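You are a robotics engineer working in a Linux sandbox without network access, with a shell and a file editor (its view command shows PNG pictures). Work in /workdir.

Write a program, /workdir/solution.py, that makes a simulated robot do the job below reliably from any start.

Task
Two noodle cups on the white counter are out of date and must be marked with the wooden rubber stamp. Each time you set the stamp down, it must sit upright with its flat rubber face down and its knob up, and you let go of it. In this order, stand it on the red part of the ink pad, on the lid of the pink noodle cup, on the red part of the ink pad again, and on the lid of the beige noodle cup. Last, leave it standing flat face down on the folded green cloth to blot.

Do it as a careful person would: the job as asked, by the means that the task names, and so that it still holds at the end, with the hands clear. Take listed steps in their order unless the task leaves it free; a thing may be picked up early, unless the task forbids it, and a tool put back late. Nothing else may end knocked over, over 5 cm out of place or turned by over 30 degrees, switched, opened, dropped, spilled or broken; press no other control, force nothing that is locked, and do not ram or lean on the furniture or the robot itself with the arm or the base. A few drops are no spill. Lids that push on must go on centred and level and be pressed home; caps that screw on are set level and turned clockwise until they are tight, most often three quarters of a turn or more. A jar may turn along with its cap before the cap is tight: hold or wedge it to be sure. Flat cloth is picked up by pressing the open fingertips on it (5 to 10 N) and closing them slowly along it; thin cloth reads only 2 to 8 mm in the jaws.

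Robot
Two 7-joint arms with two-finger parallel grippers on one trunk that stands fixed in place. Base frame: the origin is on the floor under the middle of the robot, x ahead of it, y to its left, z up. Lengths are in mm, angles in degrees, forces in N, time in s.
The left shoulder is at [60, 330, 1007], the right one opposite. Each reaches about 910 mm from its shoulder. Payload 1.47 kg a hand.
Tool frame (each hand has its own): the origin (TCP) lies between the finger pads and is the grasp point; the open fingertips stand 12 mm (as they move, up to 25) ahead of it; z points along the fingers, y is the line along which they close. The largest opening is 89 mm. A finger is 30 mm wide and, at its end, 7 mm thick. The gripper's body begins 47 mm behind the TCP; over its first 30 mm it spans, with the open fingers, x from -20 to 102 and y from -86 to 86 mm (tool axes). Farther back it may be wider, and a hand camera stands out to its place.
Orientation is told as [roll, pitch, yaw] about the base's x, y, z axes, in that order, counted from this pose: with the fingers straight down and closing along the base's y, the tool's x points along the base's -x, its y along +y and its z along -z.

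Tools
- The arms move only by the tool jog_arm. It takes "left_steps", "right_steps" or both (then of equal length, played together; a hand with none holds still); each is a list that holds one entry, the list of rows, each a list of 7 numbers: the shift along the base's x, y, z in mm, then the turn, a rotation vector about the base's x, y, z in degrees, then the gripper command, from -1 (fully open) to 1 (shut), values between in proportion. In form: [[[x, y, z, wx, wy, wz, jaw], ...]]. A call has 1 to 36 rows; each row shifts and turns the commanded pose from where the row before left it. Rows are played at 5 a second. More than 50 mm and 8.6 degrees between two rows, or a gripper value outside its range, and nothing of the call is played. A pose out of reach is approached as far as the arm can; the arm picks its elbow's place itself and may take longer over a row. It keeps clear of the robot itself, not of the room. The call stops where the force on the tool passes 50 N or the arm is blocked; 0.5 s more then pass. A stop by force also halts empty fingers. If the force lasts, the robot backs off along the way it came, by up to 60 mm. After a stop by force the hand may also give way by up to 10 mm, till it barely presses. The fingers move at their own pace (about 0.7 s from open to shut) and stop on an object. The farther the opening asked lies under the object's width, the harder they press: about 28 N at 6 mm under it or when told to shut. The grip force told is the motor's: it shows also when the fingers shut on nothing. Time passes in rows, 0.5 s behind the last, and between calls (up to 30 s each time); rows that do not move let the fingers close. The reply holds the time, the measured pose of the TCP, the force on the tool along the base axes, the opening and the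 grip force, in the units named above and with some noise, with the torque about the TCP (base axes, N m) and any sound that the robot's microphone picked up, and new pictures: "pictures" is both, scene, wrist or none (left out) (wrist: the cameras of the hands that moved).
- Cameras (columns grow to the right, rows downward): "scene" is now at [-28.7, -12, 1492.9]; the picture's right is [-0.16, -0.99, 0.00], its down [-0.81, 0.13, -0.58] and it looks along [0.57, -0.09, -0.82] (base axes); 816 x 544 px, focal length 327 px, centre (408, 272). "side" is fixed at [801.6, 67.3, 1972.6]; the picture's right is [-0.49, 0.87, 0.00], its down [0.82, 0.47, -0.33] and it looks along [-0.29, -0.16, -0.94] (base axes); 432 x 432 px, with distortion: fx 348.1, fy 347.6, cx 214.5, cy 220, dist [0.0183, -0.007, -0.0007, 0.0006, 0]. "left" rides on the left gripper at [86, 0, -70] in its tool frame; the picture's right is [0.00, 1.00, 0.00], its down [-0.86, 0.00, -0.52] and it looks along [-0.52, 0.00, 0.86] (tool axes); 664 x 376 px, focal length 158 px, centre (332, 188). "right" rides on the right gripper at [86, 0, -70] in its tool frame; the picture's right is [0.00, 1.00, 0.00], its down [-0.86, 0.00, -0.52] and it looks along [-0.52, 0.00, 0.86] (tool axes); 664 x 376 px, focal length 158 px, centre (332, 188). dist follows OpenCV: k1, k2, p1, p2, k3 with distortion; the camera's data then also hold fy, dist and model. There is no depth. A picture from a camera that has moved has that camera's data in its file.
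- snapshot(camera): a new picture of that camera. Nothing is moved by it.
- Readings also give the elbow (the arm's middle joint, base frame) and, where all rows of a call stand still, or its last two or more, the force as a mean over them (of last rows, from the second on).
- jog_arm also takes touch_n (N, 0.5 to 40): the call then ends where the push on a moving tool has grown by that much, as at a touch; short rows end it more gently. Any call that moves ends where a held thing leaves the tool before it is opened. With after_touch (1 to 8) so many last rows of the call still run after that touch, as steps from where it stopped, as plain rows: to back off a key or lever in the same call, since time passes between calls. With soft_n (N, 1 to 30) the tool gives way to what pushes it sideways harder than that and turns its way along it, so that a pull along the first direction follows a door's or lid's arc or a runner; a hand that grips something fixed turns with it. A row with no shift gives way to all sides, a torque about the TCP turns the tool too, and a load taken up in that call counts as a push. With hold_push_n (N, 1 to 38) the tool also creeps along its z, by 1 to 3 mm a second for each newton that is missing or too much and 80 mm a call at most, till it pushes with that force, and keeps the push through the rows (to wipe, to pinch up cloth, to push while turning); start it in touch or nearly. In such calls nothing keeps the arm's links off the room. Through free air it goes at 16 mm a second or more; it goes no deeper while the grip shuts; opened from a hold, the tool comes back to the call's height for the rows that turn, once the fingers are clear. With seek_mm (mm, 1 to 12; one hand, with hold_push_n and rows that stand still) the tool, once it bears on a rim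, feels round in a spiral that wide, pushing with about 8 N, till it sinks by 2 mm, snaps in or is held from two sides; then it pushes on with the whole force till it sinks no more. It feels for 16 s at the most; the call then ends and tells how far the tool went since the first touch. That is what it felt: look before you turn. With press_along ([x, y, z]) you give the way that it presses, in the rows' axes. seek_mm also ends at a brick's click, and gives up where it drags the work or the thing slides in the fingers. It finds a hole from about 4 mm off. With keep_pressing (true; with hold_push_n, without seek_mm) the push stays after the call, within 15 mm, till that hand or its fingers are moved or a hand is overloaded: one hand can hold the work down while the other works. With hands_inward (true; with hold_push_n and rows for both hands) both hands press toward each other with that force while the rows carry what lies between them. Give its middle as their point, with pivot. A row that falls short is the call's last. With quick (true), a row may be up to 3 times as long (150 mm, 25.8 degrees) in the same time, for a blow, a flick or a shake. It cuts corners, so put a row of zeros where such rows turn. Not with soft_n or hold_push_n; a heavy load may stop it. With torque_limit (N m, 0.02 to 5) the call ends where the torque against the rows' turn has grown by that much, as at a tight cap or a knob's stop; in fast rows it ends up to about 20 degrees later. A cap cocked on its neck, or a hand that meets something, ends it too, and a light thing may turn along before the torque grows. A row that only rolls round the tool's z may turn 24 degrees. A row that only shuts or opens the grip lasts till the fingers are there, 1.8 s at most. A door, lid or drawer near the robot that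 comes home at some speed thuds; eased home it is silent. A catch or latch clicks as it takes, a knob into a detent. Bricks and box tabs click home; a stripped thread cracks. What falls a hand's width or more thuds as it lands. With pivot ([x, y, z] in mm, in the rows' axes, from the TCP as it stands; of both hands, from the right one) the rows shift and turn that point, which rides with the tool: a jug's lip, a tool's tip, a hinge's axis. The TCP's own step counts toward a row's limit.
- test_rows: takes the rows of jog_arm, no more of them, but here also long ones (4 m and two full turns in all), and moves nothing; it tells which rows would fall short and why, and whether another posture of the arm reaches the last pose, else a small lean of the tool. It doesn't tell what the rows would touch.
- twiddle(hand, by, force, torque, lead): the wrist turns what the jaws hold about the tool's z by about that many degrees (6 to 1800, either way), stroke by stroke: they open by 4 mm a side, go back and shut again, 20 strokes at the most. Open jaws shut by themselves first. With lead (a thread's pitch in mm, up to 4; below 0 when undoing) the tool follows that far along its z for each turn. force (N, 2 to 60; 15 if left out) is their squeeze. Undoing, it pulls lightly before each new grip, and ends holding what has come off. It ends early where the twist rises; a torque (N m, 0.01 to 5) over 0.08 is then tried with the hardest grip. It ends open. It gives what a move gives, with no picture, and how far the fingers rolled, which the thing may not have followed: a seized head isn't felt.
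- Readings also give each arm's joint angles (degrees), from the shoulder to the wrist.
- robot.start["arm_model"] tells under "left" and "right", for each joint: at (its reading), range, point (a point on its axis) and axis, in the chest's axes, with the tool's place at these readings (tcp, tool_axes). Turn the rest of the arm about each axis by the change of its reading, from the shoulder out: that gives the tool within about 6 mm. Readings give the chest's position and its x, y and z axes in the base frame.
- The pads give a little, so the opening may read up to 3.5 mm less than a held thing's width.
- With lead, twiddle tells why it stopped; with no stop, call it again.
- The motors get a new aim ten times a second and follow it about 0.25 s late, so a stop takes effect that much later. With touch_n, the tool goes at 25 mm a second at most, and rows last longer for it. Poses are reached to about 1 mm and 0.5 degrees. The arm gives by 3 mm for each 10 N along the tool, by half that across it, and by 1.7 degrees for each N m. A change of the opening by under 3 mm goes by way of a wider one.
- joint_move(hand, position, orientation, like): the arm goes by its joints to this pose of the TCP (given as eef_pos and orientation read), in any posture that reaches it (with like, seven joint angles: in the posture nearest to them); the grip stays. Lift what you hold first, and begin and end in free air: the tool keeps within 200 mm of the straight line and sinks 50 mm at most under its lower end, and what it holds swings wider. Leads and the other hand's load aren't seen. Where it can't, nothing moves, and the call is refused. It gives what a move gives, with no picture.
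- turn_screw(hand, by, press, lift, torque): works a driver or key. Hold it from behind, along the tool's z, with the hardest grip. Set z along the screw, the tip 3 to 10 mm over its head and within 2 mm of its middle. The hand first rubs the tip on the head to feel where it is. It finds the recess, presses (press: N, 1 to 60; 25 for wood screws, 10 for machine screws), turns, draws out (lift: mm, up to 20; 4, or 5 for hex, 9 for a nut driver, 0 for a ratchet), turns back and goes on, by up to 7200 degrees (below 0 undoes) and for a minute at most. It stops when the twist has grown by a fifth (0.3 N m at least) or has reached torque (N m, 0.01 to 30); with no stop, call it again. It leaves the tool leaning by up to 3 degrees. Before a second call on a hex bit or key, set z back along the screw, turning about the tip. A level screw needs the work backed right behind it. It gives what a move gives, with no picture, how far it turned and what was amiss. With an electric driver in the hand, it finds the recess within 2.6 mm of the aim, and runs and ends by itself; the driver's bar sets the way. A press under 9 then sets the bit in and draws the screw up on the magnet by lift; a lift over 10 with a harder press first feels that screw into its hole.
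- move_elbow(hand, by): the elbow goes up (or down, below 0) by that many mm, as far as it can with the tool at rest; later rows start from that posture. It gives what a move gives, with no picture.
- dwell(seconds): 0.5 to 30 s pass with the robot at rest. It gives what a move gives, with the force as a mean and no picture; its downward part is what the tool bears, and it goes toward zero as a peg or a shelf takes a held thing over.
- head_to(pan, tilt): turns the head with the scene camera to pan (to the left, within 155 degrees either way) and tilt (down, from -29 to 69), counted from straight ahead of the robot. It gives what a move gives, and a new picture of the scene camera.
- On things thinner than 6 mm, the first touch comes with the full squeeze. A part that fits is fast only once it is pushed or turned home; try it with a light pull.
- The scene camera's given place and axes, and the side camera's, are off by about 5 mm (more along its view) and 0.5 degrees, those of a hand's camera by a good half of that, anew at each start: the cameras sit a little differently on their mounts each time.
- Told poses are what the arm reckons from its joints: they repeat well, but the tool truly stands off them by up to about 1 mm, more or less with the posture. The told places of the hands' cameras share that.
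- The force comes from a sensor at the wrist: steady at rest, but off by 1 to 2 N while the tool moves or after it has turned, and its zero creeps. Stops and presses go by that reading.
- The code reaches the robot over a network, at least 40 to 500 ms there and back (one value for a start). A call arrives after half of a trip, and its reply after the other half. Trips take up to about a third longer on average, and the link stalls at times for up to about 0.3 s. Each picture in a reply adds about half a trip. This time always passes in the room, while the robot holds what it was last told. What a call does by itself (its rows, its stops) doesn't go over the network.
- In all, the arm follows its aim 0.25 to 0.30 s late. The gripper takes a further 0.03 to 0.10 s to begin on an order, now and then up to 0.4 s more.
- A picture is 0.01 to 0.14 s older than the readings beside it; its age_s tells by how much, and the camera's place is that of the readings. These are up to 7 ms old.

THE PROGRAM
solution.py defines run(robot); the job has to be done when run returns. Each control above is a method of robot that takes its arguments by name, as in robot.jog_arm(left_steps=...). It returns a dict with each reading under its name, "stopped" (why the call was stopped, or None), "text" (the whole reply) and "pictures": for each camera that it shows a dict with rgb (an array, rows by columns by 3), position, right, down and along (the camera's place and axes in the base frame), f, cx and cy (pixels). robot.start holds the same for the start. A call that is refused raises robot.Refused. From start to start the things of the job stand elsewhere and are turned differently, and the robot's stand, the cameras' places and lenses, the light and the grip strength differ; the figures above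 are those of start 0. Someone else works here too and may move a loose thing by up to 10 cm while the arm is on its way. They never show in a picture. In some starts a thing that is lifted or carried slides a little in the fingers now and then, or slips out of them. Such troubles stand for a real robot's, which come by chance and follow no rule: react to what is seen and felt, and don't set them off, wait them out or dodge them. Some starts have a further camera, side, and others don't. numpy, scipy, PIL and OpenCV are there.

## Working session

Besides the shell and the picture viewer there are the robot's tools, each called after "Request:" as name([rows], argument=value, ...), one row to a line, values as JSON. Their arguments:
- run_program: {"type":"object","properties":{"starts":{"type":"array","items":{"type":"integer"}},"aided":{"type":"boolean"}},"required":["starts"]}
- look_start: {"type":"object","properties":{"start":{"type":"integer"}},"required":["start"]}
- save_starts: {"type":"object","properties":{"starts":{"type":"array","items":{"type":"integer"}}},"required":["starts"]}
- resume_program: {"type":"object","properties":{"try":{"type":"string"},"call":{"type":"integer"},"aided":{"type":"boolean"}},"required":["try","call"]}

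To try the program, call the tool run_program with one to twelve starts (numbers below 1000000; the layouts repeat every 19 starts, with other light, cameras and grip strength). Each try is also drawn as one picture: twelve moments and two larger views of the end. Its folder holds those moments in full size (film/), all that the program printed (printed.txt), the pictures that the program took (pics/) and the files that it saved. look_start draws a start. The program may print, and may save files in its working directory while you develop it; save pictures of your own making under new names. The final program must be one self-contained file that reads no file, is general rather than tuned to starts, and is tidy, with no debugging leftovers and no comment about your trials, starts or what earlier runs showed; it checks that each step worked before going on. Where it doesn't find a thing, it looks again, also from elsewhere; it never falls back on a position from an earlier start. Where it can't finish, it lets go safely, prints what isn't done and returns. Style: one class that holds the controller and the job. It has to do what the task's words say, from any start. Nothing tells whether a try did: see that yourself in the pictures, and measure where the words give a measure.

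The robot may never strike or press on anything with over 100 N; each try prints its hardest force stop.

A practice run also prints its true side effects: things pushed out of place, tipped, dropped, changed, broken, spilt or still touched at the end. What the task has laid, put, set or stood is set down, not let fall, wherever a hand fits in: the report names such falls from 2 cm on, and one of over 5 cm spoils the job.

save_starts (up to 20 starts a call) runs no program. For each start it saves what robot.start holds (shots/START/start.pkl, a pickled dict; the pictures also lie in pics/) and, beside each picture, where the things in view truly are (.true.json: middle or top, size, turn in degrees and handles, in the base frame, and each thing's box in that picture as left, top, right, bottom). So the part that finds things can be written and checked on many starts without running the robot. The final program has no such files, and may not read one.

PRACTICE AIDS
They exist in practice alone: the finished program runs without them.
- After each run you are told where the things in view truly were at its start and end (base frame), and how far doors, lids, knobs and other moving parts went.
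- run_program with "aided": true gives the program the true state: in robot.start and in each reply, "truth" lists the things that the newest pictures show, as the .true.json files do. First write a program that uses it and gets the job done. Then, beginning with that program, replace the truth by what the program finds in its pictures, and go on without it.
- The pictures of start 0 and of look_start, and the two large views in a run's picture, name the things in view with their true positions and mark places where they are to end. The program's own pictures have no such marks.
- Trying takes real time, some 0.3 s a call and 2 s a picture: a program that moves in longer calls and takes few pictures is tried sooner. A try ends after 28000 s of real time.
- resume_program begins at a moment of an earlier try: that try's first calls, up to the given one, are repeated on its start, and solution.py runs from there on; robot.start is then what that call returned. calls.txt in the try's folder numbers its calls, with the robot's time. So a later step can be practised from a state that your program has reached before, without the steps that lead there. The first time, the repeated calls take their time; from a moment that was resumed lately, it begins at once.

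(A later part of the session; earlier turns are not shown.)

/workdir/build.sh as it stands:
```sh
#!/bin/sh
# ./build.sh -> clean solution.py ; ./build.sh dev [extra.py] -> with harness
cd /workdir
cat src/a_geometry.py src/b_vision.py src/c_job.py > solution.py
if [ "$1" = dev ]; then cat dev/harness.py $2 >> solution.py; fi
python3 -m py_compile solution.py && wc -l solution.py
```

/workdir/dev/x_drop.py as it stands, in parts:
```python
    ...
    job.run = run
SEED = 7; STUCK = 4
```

Request:
resume_program(try="039_start17", call=61, aided=true)

```text
start 17: the program ran to its end; ended at 155 s after 68 calls; force stops 0; side effects: none; picture: runs/044_start17/film.png
truly, at the start (base frame, mm): rubber stamp middle [607.0, -61.0, 839.0], turned 174.0 degrees; ink pad top [752.0, -62.0, 814.0], turned -124.0 degrees; prawn noodle cup middle [801.0, 120.0, 856.0], turned -2.0 degrees; mushroom noodle cup middle [714.0, -388.0, 856.0], turned -179.0 degrees; folded cleaning cloth middle [670.0, 388.0, 810.0], turned -10.0 degrees
truly, at the end (base frame, mm): rubber stamp middle [750.0, -63.0, 853.0], turned 56.0 degrees; ink pad top [751.0, -62.0, 814.0], turned -124.0 degrees; prawn noodle cup middle [801.0, 120.0, 856.0], turned -2.0 degrees; mushroom noodle cup middle [714.0, -388.0, 856.0], turned -179.0 degrees; folded cleaning cloth middle [670.0, 388.0, 810.0], turned -10.0 degrees; ink pad middle [781.0, -83.0, 808.0], turned -124.0 degrees; print key middle [985.0, -84.0, 887.0], slid to -0.0 (shut 0.0, open 2.0); sweets price key middle [986.0, -46.0, 887.0], slid to -0.0 (shut 0.0, open 2.0); rusk price key middle [987.0, -9.0, 887.0], slid to -0.0 (shut 0.0, open 2.0); empty roll core middle [924.0, -195.0, 808.0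], turned -150.0 degrees; biscuit price key middle [988.0, 29.0, 887.0], slid to -0.0 (shut 0.0, open 2.0); label printer middle [1046.0, -29.0, 842.0], turned -91.0 degrees; left counter drawer middle [770.0, 110.0, 645.0], slid to 0.0 (shut 0.0, open 380.0); shop scale tare button middle [946.0, 210.0, 864.0], slid to -0.0 (shut 0.0, open 2.0); printer lid middle [1111.0, -30.0, 889.0], turned to -0.0 degrees (shut 0.0, open 105.0); old price card middle [940.0, -380.0, 800.0], turned -90.0 degrees
truly, parts that move: biscuit price key slides from 0 (shut) to 2 (open) mm: -0 at the start, -0 to -0 on the way, -0 at the end; rusk price key slides from 0 (shut) to 2 (open) mm: -0 at the start, -0 to -0 on the way, -0 at the end; sweets price key slides from 0 (shut) to 2 (open) mm: -0 at the start, -0 to -0 on the way, -0 at the end; print key slides from 0 (shut) to 2 (open) mm: -0 at the start, -0 to -0 on the way, -0 at the end; shop scale tare button slides from 0 (shut) to 2 (open) mm: -0 at the start, -0 to -0 on the way, -0 at the end; left counter drawer slides from 0 (shut) to 380 (open) mm: 0 at the start, 0 to 0 on the way, 0 at the end; printer lid turns from 0 (shut) to 105 (open) degrees: -0 at the start, -0 to -0 on the way, -0 at the end
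Both cups are stamped and the stamp stands on the cloth.
```

```bash
cd /workdir && grep -E "inspect|choose_[gp]|take_hold|  !|set_down|pass_on" runs/044_start17/out.txt | cut -c1-150 | head -14
```

```text
  98.5 #24 inspect [] True | knob [917. -21. 815.] tilt 110 yaw -161 err [-1. -1. -1.] true tilt 108 yaw -161.0 cpu 3.0
  98.5 #25 choose_grip ['ink pad'] right sides tilt 44 head 19 strain inf cam 0.7 cpu 1.9
 111.3 #33 take_hold ['right', 'sides']  | knob [917. -22. 815.] tilt 110 yaw -159 err [-2. -1.  0.] true tilt 108 yaw -159.0 w 30.0 F [-0.1, 0.1, 0.0
 112.5 #35 set_down ['ink pad'] False cpu 0.0
 129.2 #46 take_hold ['left', 'knob']  | knob [ 743.   95. 1040.] tilt 71 yaw 57 err [-0. -0.  1.] true tilt 70 yaw 60.0 w 31.2 F [0.1, -0.2, 0.2] j [
 139.9 #50 pass_on ['ink pad'] True cpu 1.0
 154.9 #65 set_down ['ink pad'] True cpu 1.5
```

```bash
cd /workdir && rm -rf my/src_044 && cp -r src my/src_044 && sed -i 's/^SEED = 7; STUCK = 4/SEED = 11; STUCK = 4/' dev/x_drop.py && ./build.sh dev dev/x_drop.py
```

```text
1548 solution.py
```

Request:
run_program(starts=[1,2,4,6,7,9,12,15], aided=true)

```text
start 1: the program ran to its end; ended at 592 s after 470 calls; force stops 0; side effects: none; picture: runs/045_start1/film.png
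truly, at the start (base frame, mm): rubber stamp middle [602.0, -30.0, 839.0], turned 119.0 degrees; ink pad top [714.0, -145.0, 814.0], turned -86.0 degrees; prawn noodle cup middle [716.0, 35.0, 856.0], turned -178.0 degrees; mushroom noodle cup middle [736.0, -309.0, 856.0], turned -118.0 degrees; folded cleaning cloth middle [665.0, 257.0, 810.0], turned -153.0 degrees
truly, at the end (base frame, mm): rubber stamp middle [665.0, 254.0, 859.0], turned -45.0 degrees; ink pad top [714.0, -145.0, 814.0], turned -87.0 degrees; prawn noodle cup middle [716.0, 35.0, 856.0], turned -178.0 degrees; mushroom noodle cup middle [731.0, -325.0, 856.0], turned -115.0 degrees; folded cleaning cloth middle [665.0, 257.0, 810.0], turned -153.0 degrees
truly, parts that move: biscuit price key slides from 0 (shut) to 2 (open) mm: -0 at the start, -0 to -0 on the way, -0 at the end; rusk price key slides from 0 (shut) to 2 (open) mm: -0 at the start, -0 to -0 on the way, -0 at the end; left counter drawer slides from 0 (shut) to 380 (open) mm: 0 at the start, 0 to 0 on the way, 0 at the end; shop scale tare button slides from 0 (shut) to 2 (open) mm: -0 at the start, -0 to -0 on the way, -0 at the end; sweets price key slides from 0 (shut) to 2 (open) mm: -0 at the start, -0 to -0 on the way, -0 at the end; print key slides from 0 (shut) to 2 (open) mm: -0 at the start, -0 to -0 on the way, -0 at the end; printer lid turns from 0 (shut) to 105 (open) degrees: -0 at the start, -0 to -0 on the way, -0 at the end; scan key slides from 0 (shut) to 2 (open) mm: -0 at the start, -0 to -0 on the way, -0 at the end
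DROP 1 near [ 620. -102.  903.] call 27
FOUND [622.0, -101.0, 839.0] tilt 0 err [ 0. -0.  0.] axis err 0 est tilt 0
DROP 2 near [ 722. -120.  969.] call 101
FOUND [758.0, -128.0, 826.0] tilt 79 err [-0. -1.  3.] axis err 4 est tilt 76
DROP 3 near [ 747. -251. 1001.] call 163
FOUND [807.0, -236.0, 817.0] tilt 94 err [-1.  0. -1.] axis err 3 est tilt 96
>beige cup: no hand could take the stamp where it was.
FOUND [793.0, -240.0, 816.0] tilt 89 err [-1. -0.  0.] axis err 2 est tilt 90
>beige cup: no hand could take the stamp where it was.
FOUND [726.0, -257.0, 816.0] tilt 89 err [-0. -1.  0.] axis err 0 est tilt 90
>beige cup: no hand could take the stamp where it was.
FOUND [661.0, -219.0, 816.0] tilt 89 err [-1. -0.  0.] axis err 1 est tilt 90
Both cups are stamped and the stamp stands on the cloth.

start 2: the program ran to its end; ended at 169 s after 104 calls; force stops 0; side effects: stamp tipped; stamp was dropped, not set down; rubber stamp was let fall 13 cm into its place; picture: runs/045_start2/film.png
truly, at the start (base frame, mm): rubber stamp middle [642.0, 79.0, 839.0], turned -16.0 degrees; ink pad top [752.0, -146.0, 814.0], turned 67.0 degrees; prawn noodle cup middle [768.0, 44.0, 856.0], turned 87.0 degrees; mushroom noodle cup middle [660.0, -358.0, 856.0], turned 110.0 degrees; folded cleaning cloth middle [708.0, 318.0, 810.0], turned -162.0 degrees
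truly, at the end (base frame, mm): rubber stamp middle [854.0, 12.0, 822.0], turned 38.0 degrees; ink pad top [752.0, -146.0, 814.0], turned 67.0 degrees; prawn noodle cup middle [768.0, 44.0, 856.0], turned 87.0 degrees; mushroom noodle cup middle [660.0, -358.0, 856.0], turned 110.0 degrees; folded cleaning cloth middle [708.0, 318.0, 810.0], turned -162.0 degrees
truly, parts that move: biscuit price key slides from 0 (shut) to 2 (open) mm: -0 at the start, -0 to -0 on the way, -0 at the end; shop scale tare button slides from 0 (shut) to 2 (open) mm: -0 at the start, -0 to -0 on the way, -0 at the end; rusk price key slides from 0 (shut) to 2 (open) mm: -0 at the start, -0 to -0 on the way, -0 at the end; sweets price key slides from 0 (shut) to 2 (open) mm: -0 at the start, -0 to -0 on the way, -0 at the end; print key slides from 0 (shut) to 2 (open) mm: -0 at the start, -0 to -0 on the way, -0 at the end; left counter drawer slides from 0 (shut) to 380 (open) mm: 0 at the start, 0 to 0 on the way, 0 at the end; printer lid turns from 0 (shut) to 105 (open) degrees: -0 at the start, -0 to -0 on the way, -0 at the end
DROP 1 near [ 773.  -91. 1001.] call 29
FOUND [854.0, 12.0, 822.0] tilt 108 err [ 1.  2. -1.] axis err 4 est tilt 110
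>ink pad: no hand can get at the stamp.
FOUND [854.0, 12.0, 822.0] tilt 108 err [ 1.  2. -1.] axis err 4 est tilt 110
>ink pad: no hand can get at the stamp.
FOUND [854.0, 12.0, 822.0] tilt 108 err [ 1.  2. -1.] axis err 4 est tilt 110
>ink pad: no hand can get at the stamp.
FOUND [854.0, 12.0, 822.0] tilt 108 err [ 1.  2. -1.] axis err 4 est tilt 110
>ink pad: no hand can get at the stamp.
FOUND [854.0, 12.0, 822.0] tilt 108 err [ 1.  2. -1.] axis err 4 est tilt 110
Stopped: drill: stuck. Not done: standing the stamp on the ink pad, then the pink cup, then the ink pad, then

start 4: the program ran to its end; ended at 382 s after 334 calls; force stops 0; side effects: none; picture: runs/045_start4/film.png
truly, at the start (base frame, mm): rubber stamp middle [653.0, 25.0, 839.0], turned 80.0 degrees; ink pad top [659.0, -209.0, 814.0], turned 91.0 degrees; prawn noodle cup middle [760.0, -33.0, 856.0], turned 93.0 degrees; mushroom noodle cup middle [649.0, -354.0, 856.0], turned 82.0 degrees; folded cleaning cloth middle [690.0, 185.0, 810.0], turned -110.0 degrees
truly, at the end (base frame, mm): rubber stamp middle [696.0, 183.0, 859.0], turned 76.0 degrees; ink pad top [659.0, -209.0, 814.0], turned 91.0 degrees; prawn noodle cup middle [760.0, -33.0, 856.0], turned 94.0 degrees; mushroom noodle cup middle [649.0, -354.0, 856.0], turned 82.0 degrees; folded cleaning cloth middle [690.0, 185.0, 810.0], turned -110.0 degrees
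truly, parts that move: biscuit price key slides from 0 (shut) to 2 (open) mm: -0 at the start, -0 to -0 on the way, -0 at the end; shop scale tare button slides from 0 (shut) to 2 (open) mm: -0 at the start, -0 to -0 on the way, -0 at the end; rusk price key slides from 0 (shut) to 2 (open) mm: -0 at the start, -0 to -0 on the way, -0 at the end; sweets price key slides from 0 (shut) to 2 (open) mm: -0 at the start, -0 to -0 on the way, -0 at the end; print key slides from 0 (shut) to 2 (open) mm: -0 at the start, -0 to -0 on the way, -0 at the end; left counter drawer slides from 0 (shut) to 380 (open) mm: 0 at the start, 0 to 0 on the way, 0 at the end; printer lid turns from 0 (shut) to 105 (open) degrees: -0 at the start, -0 to -0 on the way, -0 at the end; scan key slides from 0 (shut) to 2 (open) mm: -0 at the start, -0 to -0 on the way, -0 at the end
DROP 1 near [ 647.   27. 1001.] call 27
FOUND [573.0, -12.0, 816.0] tilt 89 err [1. 1. 0.] axis err 1 est tilt 90
DROP 2 near [755. -34. 998.] call 94
DROP 3 near [ 653. -206.  903.] call 116
Both cups are stamped and the stamp stands on the cloth.

start 6: the program ran to its end; ended at 269 s after 219 calls; force stops 1, the hardest at 50 N; side effects: stamp tipped; picture: runs/045_start6/film.png
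truly, at the start (base frame, mm): rubber stamp middle [614.0, -56.0, 839.0], turned 132.0 degrees; ink pad top [543.0, -179.0, 814.0], turned -98.0 degrees; prawn noodle cup middle [769.0, 27.0, 856.0], turned -99.0 degrees; mushroom noodle cup middle [677.0, -355.0, 856.0], turned 110.0 degrees; folded cleaning cloth middle [702.0, 251.0, 810.0], turned 150.0 degrees; ink pad middle [579.0, -184.0, 808.0], turned -98.0 degrees
truly, at the end (base frame, mm): rubber stamp middle [743.0, -112.0, 816.0], turned -74.0 degrees; ink pad top [543.0, -179.0, 814.0], turned -98.0 degrees; prawn noodle cup middle [776.0, 43.0, 856.0], turned -108.0 degrees; mushroom noodle cup middle [677.0, -356.0, 856.0], turned 110.0 degrees; folded cleaning cloth middle [702.0, 251.0, 810.0], turned 150.0 degrees
truly, parts that move: rusk price key slides from 0 (shut) to 2 (open) mm: -0 at the start, -0 to -0 on the way, -0 at the end; sweets price key slides from 0 (shut) to 2 (open) mm: -0 at the start, -0 to -0 on the way, -0 at the end; biscuit price key slides from 0 (shut) to 2 (open) mm: -0 at the start, -0 to -0 on the way, -0 at the end; print key slides from 0 (shut) to 2 (open) mm: -0 at the start, -0 to -0 on the way, -0 at the end; left counter drawer slides from 0 (shut) to 380 (open) mm: 0 at the start, 0 to 0 on the way, 0 at the end; shop scale tare button slides from 0 (shut) to 2 (open) mm: -0 at the start, -0 to -0 on the way, -0 at the end; printer lid turns from 0 (shut) to 105 (open) degrees: -0 at the start, -0 to -0 on the way, -0 at the end; scan key slides from 0 (shut) to 2 (open) mm: -0 at the start, -0 to -0 on the way, -0 at the end
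DROP 1 near [ 760.   11. 1000.] call 54
DROP 2 near [ 702.  -50. 1000.] call 80
FOUND [744.0, -170.0, 816.0] tilt 89 err [-1.  1.  0.] axis err 1 est tilt 90
>ink pad: the ink pad has been moved.
>ink pad: the ink pad is not seen where it was.
>ink pad: the ink pad has been moved.
>ink pad: the ink pad has been moved.
>ink pad: the right hand did not reach its aim.
>ink pad: the ink pad has been moved.
>ink pad: stopped in row 14 (right hand): the force on the tool passed its limit at 50 N (the readings are fro
>ink pad: the ink pad is not seen where it was.
Stopped: not found: the ink pad. Not done: standing the stamp on the ink pad, then the beige cup, then the clo

start 7: the program ran to its end; ended at 572 s after 441 calls; force stops 0; side effects: none; picture: runs/045_start7/film.png
truly, at the start (base frame, mm): rubber stamp middle [671.0, 10.0, 839.0], turned -109.0 degrees; ink pad top [631.0, -221.0, 814.0], turned 114.0 degrees; prawn noodle cup middle [780.0, 70.0, 856.0], turned -90.0 degrees; mushroom noodle cup middle [736.0, -470.0, 856.0], turned 175.0 degrees; folded cleaning cloth middle [607.0, 326.0, 810.0], turned -16.0 degrees; ink pad middle [598.0, -236.0, 808.0], turned 114.0 degrees
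truly, at the end (base frame, mm): rubber stamp middle [607.0, 329.0, 859.0], turned 138.0 degrees; ink pad top [637.0, -226.0, 814.0], turned 119.0 degrees; prawn noodle cup middle [781.0, 17.0, 856.0], turned -90.0 degrees; mushroom noodle cup middle [736.0, -470.0, 856.0], turned 175.0 degrees; folded cleaning cloth middle [607.0, 326.0, 810.0], turned -16.0 degrees
truly, parts that move: biscuit price key slides from 0 (shut) to 2 (open) mm: -0 at the start, -0 to -0 on the way, -0 at the end; rusk price key slides from 0 (shut) to 2 (open) mm: -0 at the start, -0 to -0 on the way, -0 at the end; sweets price key slides from 0 (shut) to 2 (open) mm: -0 at the start, -0 to -0 on the way, -0 at the end; print key slides from 0 (shut) to 2 (open) mm: -0 at the start, -0 to -0 on the way, -0 at the end; shop scale tare button slides from 0 (shut) to 2 (open) mm: -0 at the start, -0 to -0 on the way, -0 at the end; left counter drawer slides from 0 (shut) to 380 (open) mm: 0 at the start, 0 to 0 on the way, 0 at the end; printer lid turns from 0 (shut) to 105 (open) degrees: -0 at the start, -0 to -0 on the way, -0 at the end; right counter drawer slides from 0 (shut) to 380 (open) mm: 0 at the start, 0 to 0 on the way, 0 at the end
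DROP 1 near [ 626. -222.  902.] call 29
FOUND [553.0, -228.0, 824.0] tilt 102 err [-4.  0. -3.] axis err 14 est tilt 90
DROP 2 near [ 707. -134.  954.] call 90
FOUND [706.0, -112.0, 839.0] tilt 0 err [ 0. -1.  0.] axis err 0 est tilt 0
DROP 3 near [ 631. -229.  908.] call 143
FOUND [702.0, -183.0, 816.0] tilt 89 err [ 1. -1.  0.] axis err 1 est tilt 90
>ink pad: the stamp has shifted in the fingers.
>ink pad: the stamp has shifted in the fingers.
Both cups are stamped and the stamp stands on the cloth.

start 9: the program ran to its end; ended at 485 s after 391 calls; force stops 0; side effects: none; picture: runs/045_start9/film.png
truly, at the start (base frame, mm): rubber stamp middle [635.0, 8.0, 839.0], turned -138.0 degrees; ink pad top [699.0, -164.0, 814.0], turned 79.0 degrees; prawn noodle cup middle [758.0, 39.0, 856.0], turned -176.0 degrees; mushroom noodle cup middle [636.0, -343.0, 856.0], turned -126.0 degrees; folded cleaning cloth middle [690.0, 241.0, 810.0], turned 110.0 degrees
truly, at the end (base frame, mm): rubber stamp middle [690.0, 241.0, 859.0], turned -48.0 degrees; ink pad top [699.0, -165.0, 814.0], turned 79.0 degrees; prawn noodle cup middle [758.0, 39.0, 856.0], turned -176.0 degrees; mushroom noodle cup middle [636.0, -343.0, 856.0], turned -126.0 degrees; folded cleaning cloth middle [690.0, 241.0, 810.0], turned 110.0 degrees
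truly, parts that move: biscuit price key slides from 0 (shut) to 2 (open) mm: -0 at the start, -0 to -0 on the way, -0 at the end; rusk price key slides from 0 (shut) to 2 (open) mm: -0 at the start, -0 to -0 on the way, -0 at the end; sweets price key slides from 0 (shut) to 2 (open) mm: -0 at the start, -0 to -0 on the way, -0 at the end; print key slides from 0 (shut) to 2 (open) mm: -0 at the start, -0 to -0 on the way, -0 at the end; shop scale tare button slides from 0 (shut) to 2 (open) mm: -0 at the start, -0 to -0 on the way, -0 at the end; left counter drawer slides from 0 (shut) to 380 (open) mm: 0 at the start, 0 to 0 on the way, 0 at the end; printer lid turns from 0 (shut) to 105 (open) degrees: -0 at the start, -0 to -0 on the way, -0 at the end; scan key slides from 0 (shut) to 2 (open) mm: -0 at the start, -0 to -0 on the way, -0 at the end
DROP 1 near [651. -88. 902.] call 27
FOUND [713.0, -88.0, 820.0] tilt 101 err [ 0.  0. -2.] axis err 3 est tilt 102
DROP 2 near [ 734. -118. 1000.] call 103
FOUND [731.0, -44.0, 822.0] tilt 108 err [ 1.  2. -1.] axis err 4 est tilt 110
DROP 3 near [ 693. -162.  898.] call 191
Both cups are stamped and the stamp stands on the cloth.

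start 12: the program ran to its end; ended at 483 s after 329 calls; force stops 0; side effects: none; picture: runs/045_start12/film.png
truly, at the start (base frame, mm): rubber stamp middle [514.0, -87.0, 839.0], turned -26.0 degrees; ink pad top [713.0, -78.0, 814.0], turned 68.0 degrees; prawn noodle cup middle [662.0, 111.0, 856.0], turned 7.0 degrees; mushroom noodle cup middle [564.0, -252.0, 856.0], turned 110.0 degrees; folded cleaning cloth middle [564.0, 323.0, 810.0], turned -68.0 degrees
truly, at the end (base frame, mm): rubber stamp middle [567.0, 322.0, 859.0], turned -53.0 degrees; ink pad top [712.0, -78.0, 814.0], turned 68.0 degrees; prawn noodle cup middle [662.0, 111.0, 856.0], turned 7.0 degrees; mushroom noodle cup middle [564.0, -252.0, 856.0], turned 110.0 degrees; folded cleaning cloth middle [564.0, 323.0, 810.0], turned -68.0 degrees; scan key middle [665.0, 560.0, 829.0], slid to -0.0 (shut 0.0, open 2.0); price checker middle [680.0, 560.0, 814.0], turned -90.0 degrees
truly, parts that move: scan key slides from 0 (shut) to 2 (open) mm: -0 at the start, -0 to -0 on the way, -0 at the end; left counter drawer slides from 0 (shut) to 380 (open) mm: 0 at the start, 0 to 0 on the way, 0 at the end; sweets price key slides from 0 (shut) to 2 (open) mm: -0 at the start, -0 to -0 on the way, -0 at the end; rusk price key slides from 0 (shut) to 2 (open) mm: -0 at the start, -0 to -0 on the way, -0 at the end; print key slides from 0 (shut) to 2 (open) mm: -0 at the start, -0 to -0 on the way, -0 at the end; biscuit price key slides from 0 (shut) to 2 (open) mm: -0 at the start, -0 to -0 on the way, -0 at the end; shop scale tare button slides from 0 (shut) to 2 (open) mm: -0 at the start, -0 to -0 on the way, -0 at the end; printer lid turns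 from 0 (shut) to 105 (open) degrees: -0 at the start, -0 to -0 on the way, -0 at the end
DROP 1 near [709. -79. 910.] call 31
FOUND [720.0, -81.0, 853.0] tilt 0 err [ 1. -3.  0.] axis err 0 est tilt 0
DROP 2 near [702. -50. 961.] call 78
FOUND [708.0, -99.0, 853.0] tilt 0 err [ 0. -3.  0.] axis err 0 est tilt 0
DROP 3 near [710. -80. 902.] call 131
Both cups are stamped and the stamp stands on the cloth.

start 15: the program ran to its end; ended at 135 s after 71 calls; force stops 0; side effects: stamp was dropped, not set down; rubber stamp was let fall 12 cm into its place; picture: runs/045_start15/film.png
truly, at the start (base frame, mm): rubber stamp middle [646.0, 206.0, 839.0], turned 23.0 degrees; ink pad top [699.0, -123.0, 814.0], turned 13.0 degrees; prawn noodle cup middle [711.0, 95.0, 856.0], turned -90.0 degrees; mushroom noodle cup middle [690.0, -330.0, 856.0], turned 9.0 degrees; folded cleaning cloth middle [633.0, 384.0, 810.0], turned -45.0 degrees
truly, at the end (base frame, mm): rubber stamp middle [722.0, 10.0, 839.0], turned 9.0 degrees; ink pad top [699.0, -123.0, 814.0], turned 13.0 degrees; prawn noodle cup middle [711.0, 96.0, 856.0], turned -90.0 degrees; mushroom noodle cup middle [690.0, -330.0, 856.0], turned 9.0 degrees; folded cleaning cloth middle [633.0, 384.0, 810.0], turned -45.0 degrees
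truly, parts that move: shop scale tare button slides from 0 (shut) to 2 (open) mm: -0 at the start, -0 to -0 on the way, -0 at the end; left counter drawer slides from 0 (shut) to 380 (open) mm: 0 at the start, 0 to 0 on the way, 0 at the end; biscuit price key slides from 0 (shut) to 2 (open) mm: -0 at the start, -0 to -0 on the way, -0 at the end; rusk price key slides from 0 (shut) to 2 (open) mm: -0 at the start, -0 to -0 on the way, -0 at the end; sweets price key slides from 0 (shut) to 2 (open) mm: -0 at the start, -0 to -0 on the way, -0 at the end; print key slides from 0 (shut) to 2 (open) mm: -0 at the start, -0 to -0 on the way, -0 at the end; scan key slides from 0 (shut) to 2 (open) mm: -0 at the start, -0 to -0 on the way, -0 at the end; printer lid turns from 0 (shut) to 105 (open) degrees: -0 at the start, -0 to -0 on the way, -0 at the end
DROP 1 near [ 719.  -17. 1000.] call 29
FOUND [722.0, 10.0, 839.0] tilt 0 err [1. 2. 0.] axis err 0 est tilt 0
>ink pad: no hand could take the stamp where it was.
FOUND [722.0, 10.0, 839.0] tilt 0 err [1. 1. 0.] axis err 0 est tilt 0
>ink pad: no hand could take the stamp where it was.
FOUND [722.0, 10.0, 839.0] tilt 0 err [1. 2. 0.] axis err 0 est tilt 0
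>ink pad: no hand could take the stamp where it was.
FOUND [722.0, 10.0, 839.0] tilt 0 err [1. 2. 0.] axis err 0 est tilt 0
>ink pad: no hand could take the stamp where it was.
FOUND [722.0, 10.0, 839.0] tilt 0 err [1. 2. 0.] axis err 0 est tilt 0
Stopped: drill: stuck. Not done: standing the stamp on the ink pad, then the pink cup, then the ink pad, then
```

```bash
cd /workdir && ls && ls my | head -50 && wc -l src/*.py && cat runs/045_start6/out.txt | cut -c1-220 | head -150
```

```text
__pycache__
build.sh
dev
my
pics
runs
shots
solution.py
src
start0
a.png
b.png
col.pkl
cov.png
low.png
m.png
scene0.png
scene1.png
scene2.png
scene3.png
scene4.png
sheet019.png
sheet020.png
sheet021.png
sheet026.png
sheet033.png
side.png
slip128.png
solution_021.py
solution_026.py
solution_033.py
solution_034.py
src_011
src_021
src_024
src_026
src_033
src_034
src_038
src_044
t12.pkl
truecal.pkl
  292 src/a_geometry.py
  318 src/b_vision.py
  787 src/c_job.py
 1397 total
   3.3 #1 rest ['left']  cpu 0.0
   6.9 #3 rest ['right']  cpu 0.0
   8.5 #6 look ['scene'] beig clot ink  pink ERR ink pad 15 ERR pink cup 16 ERR beige cup 15 ERR cloth 22 cpu 0.4
   8.5 #7 look ['scene'] beig clot ink  pink ERR ink pad 15 ERR pink cup 16 ERR beige cup 15 ERR cloth 22 cpu 0.2
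  13.9 #10 look ['right'] beig clot ink  pink ERR beige cup 15 ERR cloth 22 cpu 0.1
  16.1 #13 look ['right'] beig ink  pink ERR beige cup 15 cpu 0.1
  16.1 #13 inspect [] True | knob [613. -55. 861.] tilt 0 yaw -47 err [-1.  1.  0.] true tilt 0 yaw 132.0 cpu 2.0
 found [614.0, -56.0, 839.0] tilt 0 err [-1.  1.  0.] axis err 0 est tilt 0
  16.1 #14 choose_grip ['ink pad'] right knob tilt 28 head 43 strain 0.1 cam 0.5 cpu 0.6
  21.4 #16 look ['right'] beig clot ink  pink ERR beige cup 9 cpu 0.1
  21.4 #16 watch_stamp ['right']  | knob [613. -57. 861.] tilt 0 yaw -48 err [-1. -1.  0.] true tilt 0 yaw 132.0 cpu 0.2
  25.9 #19 look ['right']  cpu 0.2
  25.9 #19 watch_stamp ['right']  | knob [613. -58. 861.] tilt 0 yaw -49 err [-1. -2.  0.] true tilt 0 yaw 132.0 cpu 0.3
  29.0 #21 take_hold ['right', 'knob']  | knob [613. -58. 861.] tilt 0 yaw -49 err [-1. -2.  0.] true tilt 0 yaw 132.0 w 31.2 F [0.3, -0.1, 0.8] j [ 22.  20.   4. 118.  22.  15. -35.] cpu 0.0
  30.3 #23 look ['scene'] clot ink  pink | knob [613. -58. 881.] tilt 0 yaw -49 err [-1. -1. -0.] true tilt 0 yaw 132.0 cpu 0.2
  30.3 #24 choose_spot ['ink pad'] [-0. -0.] cpu 0.0
  30.3 #26 look ['right'] clot | knob [613. -58. 881.] tilt 0 yaw -49 err [-1. -1. -0.] true tilt 0 yaw 132.0 cpu 0.3
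  34.2 #28 look ['right'] beig clot | knob [ 566. -161.  893.] tilt 0 yaw -90 err [-2.  0. -1.] true tilt 0 yaw 91.0 cpu 0.4
  36.4 #29 carry []  cpu 0.8
  36.4 #30 look ['right'] beig clot ink  | knob [ 545. -179.  901.] tilt 0 yaw -96 err [-2.  0.  0.] true tilt 0 yaw 84.0 cpu 0.3
  38.1 #32 look ['right'] beig ink  | knob [ 544. -179.  892.] tilt 0 yaw -98 err [-2. -0.  0.] true tilt 0 yaw 83.0 cpu 0.4
  43.3 #34 touch_down ['right']  | knob [ 544. -179.  875.] tilt 0 yaw -98 w 31.2 F [0.1, -0.1, 0.4] j [ 47.   2. -28. 138. -38.  18.  61.] cpu 0.0
  43.3 #35 look ['right'] ink  | knob [ 544. -179.  875.] tilt 0 yaw -98 err [-2.  0. -0.] true tilt 0 yaw 83.0 cpu 0.3
  46.8 #38 look ['right'] beig clot ink  pink cpu 0.1
  46.8 #38 watch_stamp ['right']  | knob [ 545. -178.  875.] tilt 0 yaw -98 err [-1.  1.  0.] true tilt 0 yaw 83.0 cpu 0.2
  46.8 #38 set_down ['ink pad'] True cpu 2.0
  46.8 #38 stand_on ['ink pad']  cpu 6.9
  46.8 #39 choose_grip ['pink cup'] right knob tilt 36 head 7 strain 0.1 cam 0.6 cpu 0.8
  50.2 #41 look ['right'] beig clot ink  pink cpu 0.1
  50.2 #41 watch_stamp ['right']  | knob [ 546. -178.  875.] tilt 0 yaw -98 err [0. 1. 0.] true tilt 0 yaw 83.0 cpu 0.2
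  54.8 #44 look ['right'] beig clot ink  cpu 0.1
  54.8 #44 watch_stamp ['right']  | knob [ 545. -179.  875.] tilt 0 yaw -97 err [-1.  0.  0.] true tilt 0 yaw 83.0 cpu 0.2
  57.7 #46 take_hold ['right', 'knob']  | knob [ 545. -179.  875.] tilt 0 yaw -97 err [-1.  0. -0.] true tilt 0 yaw 83.0 w 30.9 F [0.0, 0.2, 0.1] j [ 40.   3. -30. 142. -66.   0.  68.] cpu 0.0
  59.1 #48 look ['scene'] clot ink  pink | knob [ 545. -178.  895.] tilt 0 yaw -97 err [-1. -0. -0.] true tilt 0 yaw 83.0 cpu 0.2
  59.1 #49 choose_spot ['pink cup'] [-0. -0.] cpu 0.0
  59.1 #51 look ['right'] beig clot ink  | knob [ 545. -178.  895.] tilt 0 yaw -97 err [-1.  1. -0.] true tilt 0 yaw 83.0 cpu 0.2
  64.5 #53 look ['right'] beig clot pink | knob [750. -90. 991.] tilt 0 yaw -89 err [-1.  0.  0.] true tilt 0 yaw 91.0 cpu 0.2
DROP 1 near [ 760.   11. 1000.] call 54
  68.6 #55 look ['right'] clot pink | knob [764.  14. 993.] tilt 0 yaw -80 err [ 5.  3. 20.] true tilt 0 yaw 109.0 cpu 0.5
  70.7 #56 carry []  cpu 1.0
  70.7 #57 look ['right'] clot pink | knob [769.  29. 996.] tilt 6 yaw -73 err [ 5.  3. 18.] true tilt 0 yaw 110.0 cpu 0.3
  72.6 #59 look ['right'] clot pink | knob [769.  26. 994.] tilt 0 yaw -78 err [ 3.  2. 20.] true tilt 4 yaw 105.0 cpu 0.3
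  77.6 #62 touch_down ['right']  | knob [769.  27. 993.] tilt 0 yaw -79 w 30.0 F [0.2, 0.1, 0.7] j [ 29.  39.  -1.  73. -13.  28.  15.] cpu 0.0
  77.6 #63 look ['right'] clot pink | knob [767.  27. 991.] tilt 3 yaw -76 err [ 2.  2. 17.] true tilt 2 yaw 104.0 cpu 0.3
  81.0 #66 look ['right'] clot pink cpu 0.1
  81.0 #66 watch_stamp ['right']  | knob [764.  25. 973.] tilt 0 yaw -75 err [-1.  1.  0.] true tilt 0 yaw 104.0 cpu 0.2
  81.0 #66 set_down ['pink cup'] True cpu 2.2
  81.0 #66 stand_on ['pink cup']  cpu 3.7
  81.0 #67 choose_grip ['ink pad'] right knob tilt 36 head 30 strain 0.1 cam 0.6 cpu 0.5
  84.0 #69 look ['right'] clot pink cpu 0.1
  84.0 #69 watch_stamp ['right']  | knob [763.  25. 973.] tilt 0 yaw -74 err [-2.  1.  0.] true tilt 0 yaw 104.0 cpu 0.2
  88.5 #72 look ['right'] clot pink cpu 0.1
  88.5 #72 watch_stamp ['right']  | knob [764.  24. 973.] tilt 0 yaw -75 err [-1.  0.  0.] true tilt 0 yaw 104.0 cpu 0.2
  91.5 #74 take_hold ['right', 'knob']  | knob [764.  24. 973.] tilt 0 yaw -75 err [-1. -0. -0.] true tilt 0 yaw 104.0 w 30.9 F [-0.2, 0.1, 0.3] j [20. 41.  8. 72. -5. 31. -1.] cpu 0.0
  92.9 #76 look ['scene'] beig clot ink  pink | knob [764.  25. 993.] tilt 0 yaw -75 err [-1. -0.  0.] true tilt 0 yaw 104.0 cpu 0.2
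  92.9 #77 choose_spot ['ink pad'] [ 0. -0.] cpu 0.0
  92.9 #79 look ['right'] clot pink | knob [764.  25. 993.] tilt 0 yaw -75 err [-1. -0.  0.] true tilt 0 yaw 104.0 cpu 0.2
DROP 2 near [ 702.  -50. 1000.] call 80
On the way to the ink pad: the stamp slipped out of the fingers.
 103.0 #84 look ['right'] beig clot pink cpu 0.2
 106.0 #87 look ['right'] beig ink  pink cpu 0.1
 108.1 #90 look ['right'] beig ink  pink cpu 0.1
 111.5 #93 look ['right'] beig clot ink  pink cpu 0.1
 113.4 #96 look ['right'] beig ink  pink cpu 0.2
 113.4 #96 inspect [] True | knob [ 735. -189.  816.] tilt 90 yaw -23 err [-1.  1.  0.] true tilt 89 yaw -23.0 cpu 2.9
FOUND [744.0, -170.0, 816.0] tilt 89 err [-1.  1.  0.] axis err 1 est tilt 90
 113.4 #97 choose_grip ['ink pad'] right knob tilt 30 head 67 strain 1.4 cam 0.5 cpu 0.3
 118.4 #99 look ['right'] ink  cpu 0.1
 118.4 #99 watch_stamp ['right']  | knob [ 736. -191.  816.] tilt 90 yaw -23 err [-0. -1.  0.] true tilt 89 yaw -23.0 cpu 0.2
 122.7 #102 look ['right'] ink  cpu 0.1
 122.7 #102 watch_stamp ['right']  | knob [ 736. -191.  816.] tilt 90 yaw -23 err [-0. -1.  0.] true tilt 89 yaw -23.0 cpu 0.2
 125.7 #104 take_hold ['right', 'knob']  | knob [ 736. -191.  816.] tilt 90 yaw -23 err [ 0. -1.  0.] true tilt 89 yaw -22.0 w 30.9 F [-0.1, -0.4, 0.3] j [-14.  45.  25.  86.  15.  39. -75.] cpu 0.0
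 127.1 #106 look ['scene'] beig clot ink  pink | knob [ 736. -192.  836.] tilt 90 yaw -23 err [-0. -1. -0.] true tilt 89 yaw -22.0 cpu 0.1
 127.1 #107 choose_spot ['ink pad'] [ 0. -0.] cpu 0.0
 127.1 #109 look ['right'] ink  | knob [ 736. -192.  836.] tilt 90 yaw -23 err [-0. -1.  1.] true tilt 89 yaw -22.0 cpu 0.1
 131.0 #111 look ['right'] pink | knob [ 725. -187.  908.] tilt 89 yaw -62 err [-1. -0.  0.] true tilt 88 yaw -62.0 cpu 0.3
 133.9 #113 look ['right'] ink  | knob [ 700. -189.  882.] tilt 79 yaw -49 err [-0. -1.  0.] true tilt 78 yaw -48.0 cpu 0.2
 136.7 #115 look ['right'] beig ink  | knob [ 641. -191.  898.] tilt 55 yaw 4 err [-0. -0.  1.] true tilt 53 yaw 4.0 cpu 0.1
 139.5 #117 look ['right'] beig ink  pink ERR beige cup 9 | knob [ 577. -187.  903.] tilt 24 yaw 56 err [-0.  0.  0.] true tilt 23 yaw 56.0 cpu 0.1
 142.0 #118 carry []  cpu 1.0
 142.0 #119 look ['right'] beig ink  pink ERR beige cup 17 | knob [ 544. -181.  900.] tilt 0 yaw 82 err [-0. -0.  1.] true tilt 1 yaw 82.0 cpu 0.1
 143.6 #121 look ['right'] beig ink  pink ERR beige cup 20 | knob [ 547. -179.  893.] tilt 0 yaw 81 err [-1.  1.  1.] true tilt 1 yaw 81.0 cpu 0.2
On the way to the ink pad: the ink pad has been moved.
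 146.2 #123 choose_spot ['ink pad'] [ 0. -0.] cpu 0.0
 146.2 #125 look ['right'] beig pink | knob [ 548. -179.  999.] tilt 0 yaw 81 err [-0.  1.  1.] true tilt 2 yaw 81.0 cpu 0.3
 152.4 #127 look ['right'] beig ink  pink ERR pink cup 16 ERR beige cup 16 | knob [ 656. -196.  893.] tilt 0 yaw 85 err [0. 1. 1.] true tilt 1 yaw 85.0 cpu 0.2
 154.0 #128 carry []  cpu 0.5
 154.0 #129 look ['right'] beig pink ERR pink cup 17 ERR beige cup 15 | knob [ 657. -198.  900.] tilt 0 yaw 86 err [-1.  0.  1.] true tilt 1 yaw 86.0 cpu 0.2
On the way to the ink pad: the ink pad is not seen where it was.
 156.4 #131 look ['right'] beig pink ERR pink cup 8 ERR beige cup 10 | knob [ 657. -198.  998.] tilt 0 yaw 86 err [-0. -0.  0.] true tilt 1 yaw 86.0 cpu 0.1
 156.4 #132 look ['scene'] clot ink  pink ERR pink cup 8 | knob [ 657. -198.  998.] tilt 0 yaw 86 err [-0. -0.  1.] true tilt 1 yaw 86.0 cpu 0.3
 156.4 #133 choose_spot ['ink pad'] [-0.  0.] cpu 0.0
 156.4 #135 look ['right'] beig pink ERR beige cup 9 | knob [ 657. -198.  998.] tilt 0 yaw 86 err [-0. -0.  1.] true tilt 1 yaw 86.0 cpu 0.1
 161.8 #137 look ['right'] beig ink  pink ERR beige cup 13 | knob [ 539. -193.  894.] tilt 0 yaw 81 err [-1.  0.  1.] true tilt 2 yaw 81.0 cpu 0.2
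 163.4 #138 carry []  cpu 0.4
 163.4 #139 look ['right'] beig ink  pink ERR beige cup 16 | knob [ 539. -193.  900.] tilt 0 yaw 82 err [-0. -0.  0.] true tilt 1 yaw 82.0 cpu 0.2
On the way to the ink pad: the ink pad has been moved.
 165.9 #141 choose_spot ['ink pad'] [ 0. -0.] cpu 0.0
 165.9 #143 look ['right'] beig ink  pink | knob [ 539. -194.  998.] tilt 0 yaw 82 err [0. 0. 1.] true tilt 1 yaw 82.0 cpu 0.2
 169.9 #144 carry []  cpu 0.2
 169.9 #145 look ['right'] beig ink  pink ERR beige cup 15 | knob [ 548. -179.  900.] tilt 0 yaw 83 err [-0.  1.  1.] true tilt 2 yaw 83.0 cpu 0.1
 171.5 #147 look ['right'] beig ink  pink ERR beige cup 17 | knob [ 545. -179.  893.] tilt 0 yaw 82 err [-1.  1.  0.] true tilt 2 yaw 82.0 cpu 0.2
On the way to the ink pad: the ink pad has been moved.
 174.1 #149 choose_spot ['ink pad'] [-0. -0.] cpu 0.0
 174.1 #151 look ['right'] beig clot pink | knob [ 545. -179.  998.] tilt 0 yaw 82 err [-1. -0.  0.] true tilt 1 yaw 82.0 cpu 0.2
 180.2 #153 look ['right'] beig ink  pink ERR pink cup 16 ERR beige cup 16 | knob [ 655. -194.  894.] tilt 0 yaw 83 err [-0. -0.  1.] true tilt 2 yaw 82.0 cpu 0.2
 181.8 #154 carry []  cpu 0.5
 181.8 #155 look ['right'] beig pink ERR pink cup 17 ERR beige cup 15 | knob [ 655. -194.  900.] tilt 0 yaw 83 err [-0. -0.  1.] true tilt 2 yaw 82.0 cpu 0.2
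On the way to the ink pad: the right hand did not reach its aim.
 192.2 #159 choose_spot ['ink pad'] [-0.  0.] cpu 0.0
 192.2 #161 look ['right'] beig pink | knob [ 673. -217.  998.] tilt 63 yaw -84 err [-0. -1.  1.] true tilt 61 yaw -83.0 cpu 0.3
 196.8 #163 look ['right'] beig | knob [ 725. -213.  904.] tilt 85 yaw -70 err [-0. -0.  0.] true tilt 83 yaw -69.0 cpu 0.3
 199.7 #165 look ['right']  | knob [ 739. -218.  888.] tilt 67 yaw -25 err [-1. -0.  0.] true tilt 65 yaw -24.0 cpu 0.3
 202.8 #167 look ['right'] beig | knob [ 756. -218.  929.] tilt 38 yaw 33 err [-0. -0.  0.] true tilt 36 yaw 33.0 cpu 0.2
 205.7 #169 look ['right']  | knob [ 772. -212.  934.] tilt 5 yaw 75 err [0. 0. 1.] true tilt 4 yaw 75.0 cpu 0.1
 207.6 #170 carry []  cpu 1.5
 207.6 #171 look ['right'] ink  | knob [ 774. -211.  900.] tilt 0 yaw 80 err [0. 0. 1.] true tilt 2 yaw 80.0 cpu 0.2
On the way to the ink pad: the ink pad has been moved.
 210.0 #173 choose_spot ['ink pad'] [0. 0.] cpu 0.0
 210.0 #175 look ['right']  | knob [ 773. -211.  998.] tilt 0 yaw 80 err [0. 1. 1.] true tilt 2 yaw 80.0 cpu 0.2
    ! 176 [] stopped in row 14 (right hand): the force on the tool passed its limit at 50 N (the readings are from after the stop); the commanded pose is now the measured one
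On the way to the ink pad: stopped in row 14 (right hand): the force on the tool passed its limit at 50 N (the readings are from after the stop); the commanded pose is now the measured one.
 216.4 #178 choose_spot ['ink pad'] [0. 0.] cpu 0.0
 216.4 #180 look ['right']  | knob [ 901. -226.  998.] tilt 0 yaw 74 err [-1.  0.  1.] true tilt 36 yaw 75.0 cpu 0.1
 220.3 #181 carry []  cpu 0.2
 220.3 #182 look ['right']  | knob [ 918. -229.  905.] tilt 1 yaw 73 err [-1.  0.  1.] true tilt 61 yaw 76.0 cpu 0.1
On the way to the ink pad: the ink pad is not seen where it was.
 222.7 #184 look ['right']  | knob [ 919. -230.  993.] tilt 0 yaw 72 err [-1. -0.  1.] true tilt 61 yaw 75.0 cpu 0.1
 222.7 #185 look ['scene'] beig clot pink | knob [ 919. -230.  993.] tilt 0 yaw 72 err [-1. -0.  1.] true tilt 61 yaw 75.0 cpu 0.2
 222.7 #186 look ['side'] clot pink | knob [ 919. -230.  993.] tilt 0 yaw 72 err [-1. -0.  1.] true tilt 61 yaw 75.0 cpu 0.1
    test: right hand would fall short: row 3, 4, 5, 6 (row 3: the arm is stretched; short by 5.0 mm and 11.0 degrees; another posture of the arm reaches the last pose)
    test: right hand would fall short: row 3, 4, 5, 6 (row 3: the arm is stretched; short by 7.0 mm and 12.0 degrees; another posture of the arm reaches the last pose)
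    test: right hand would fall short: row 3, 4, 5, 6, 7 (row 3: the arm is stretched; short by 8.0 mm and 20.0 degrees; another posture of the arm reaches the last pose)
    test: right hand would fall short: row 3, 4, 5, 6, 7 (row 3: the arm is stretched; short by 5.0 mm and 20.0 degrees; another posture of the arm reaches the last pose)
    test: right hand would fall short: row 3, 4, 5, 6, 7 (row 3: the arm is stretched; short by 7.0 mm and 15.0 degrees; another posture of the arm reaches the last pose)
 231.8 #194 look ['right'] beig pink | knob [ 704. -142. 1075.] tilt 102 yaw -73 err [-1. -0.  1.] true tilt 162 yaw -70.0 cpu 0.1
 236.5 #197 look ['right'] pink | knob [ 847. -377.  966.] tilt 90 yaw -93 err [-1.  0.  1.] true tilt 151 yaw -89.0 cpu 0.2
 240.2 #200 look ['right'] pink | knob [ 855. -244.  978.] tilt 102 yaw -84 err [-1. -0.  1.] true tilt 162 yaw -80.0 cpu 0.3
 244.7 #203 look ['right']  | knob [ 767.   83. 1023.] tilt 102 yaw -59 err [-1.  0.  1.] true tilt 163 yaw -56.0 cpu 0.3
 247.8 #206 look ['right'] clot pink | knob [ 713.  239. 1023.] tilt 114 yaw -49 err [-1. -1.  1.] true tilt 173 yaw -46.0 cpu 0.2
    test: right hand would fall short: row 1, 2, 3, 4 (row 1: the arm is stretched; short by 32.0 mm and 11.0 degrees; another posture of the arm reaches the last pose)
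    test: right hand would fall short: row 1, 2, 3, 4, 5 (row 1: the arm is stretched; short by 19.0 mm and 7.0 degrees; another posture of the arm reaches the last pose)
    test: right hand would fall short: row 1, 2, 3 (row 1: the arm is stretched; short by 32.0 mm and 12.0 degrees; another posture of the arm reaches the last pose)
    test: right hand would fall short: row 1, 2, 3 (row 1: the arm is stretched; short by 19.0 mm and 7.0 degrees; another posture of the arm reaches the last pose)
    test: right hand would fall short: row 1, 2, 3, 4 (row 1: the arm is stretched; short by 32.0 mm and 12.0 degrees; another posture of the arm reaches the last pose)
    test: right hand would fall short: row 1, 2, 3, 4, 5 (row 1: the arm is stretched; short by 16.0 mm and 5.0 degrees; another posture of the arm reaches the last pose)
 247.8 #212 choose_spot ['cloth'] None cpu 0.0
 247.8 #212 set_down ['cloth'] False cpu 0.0
 247.8 #212 choose_spot ['counter'] None cpu 0.0
 247.8 #212 set_down ['counter'] False cpu 0.0
```

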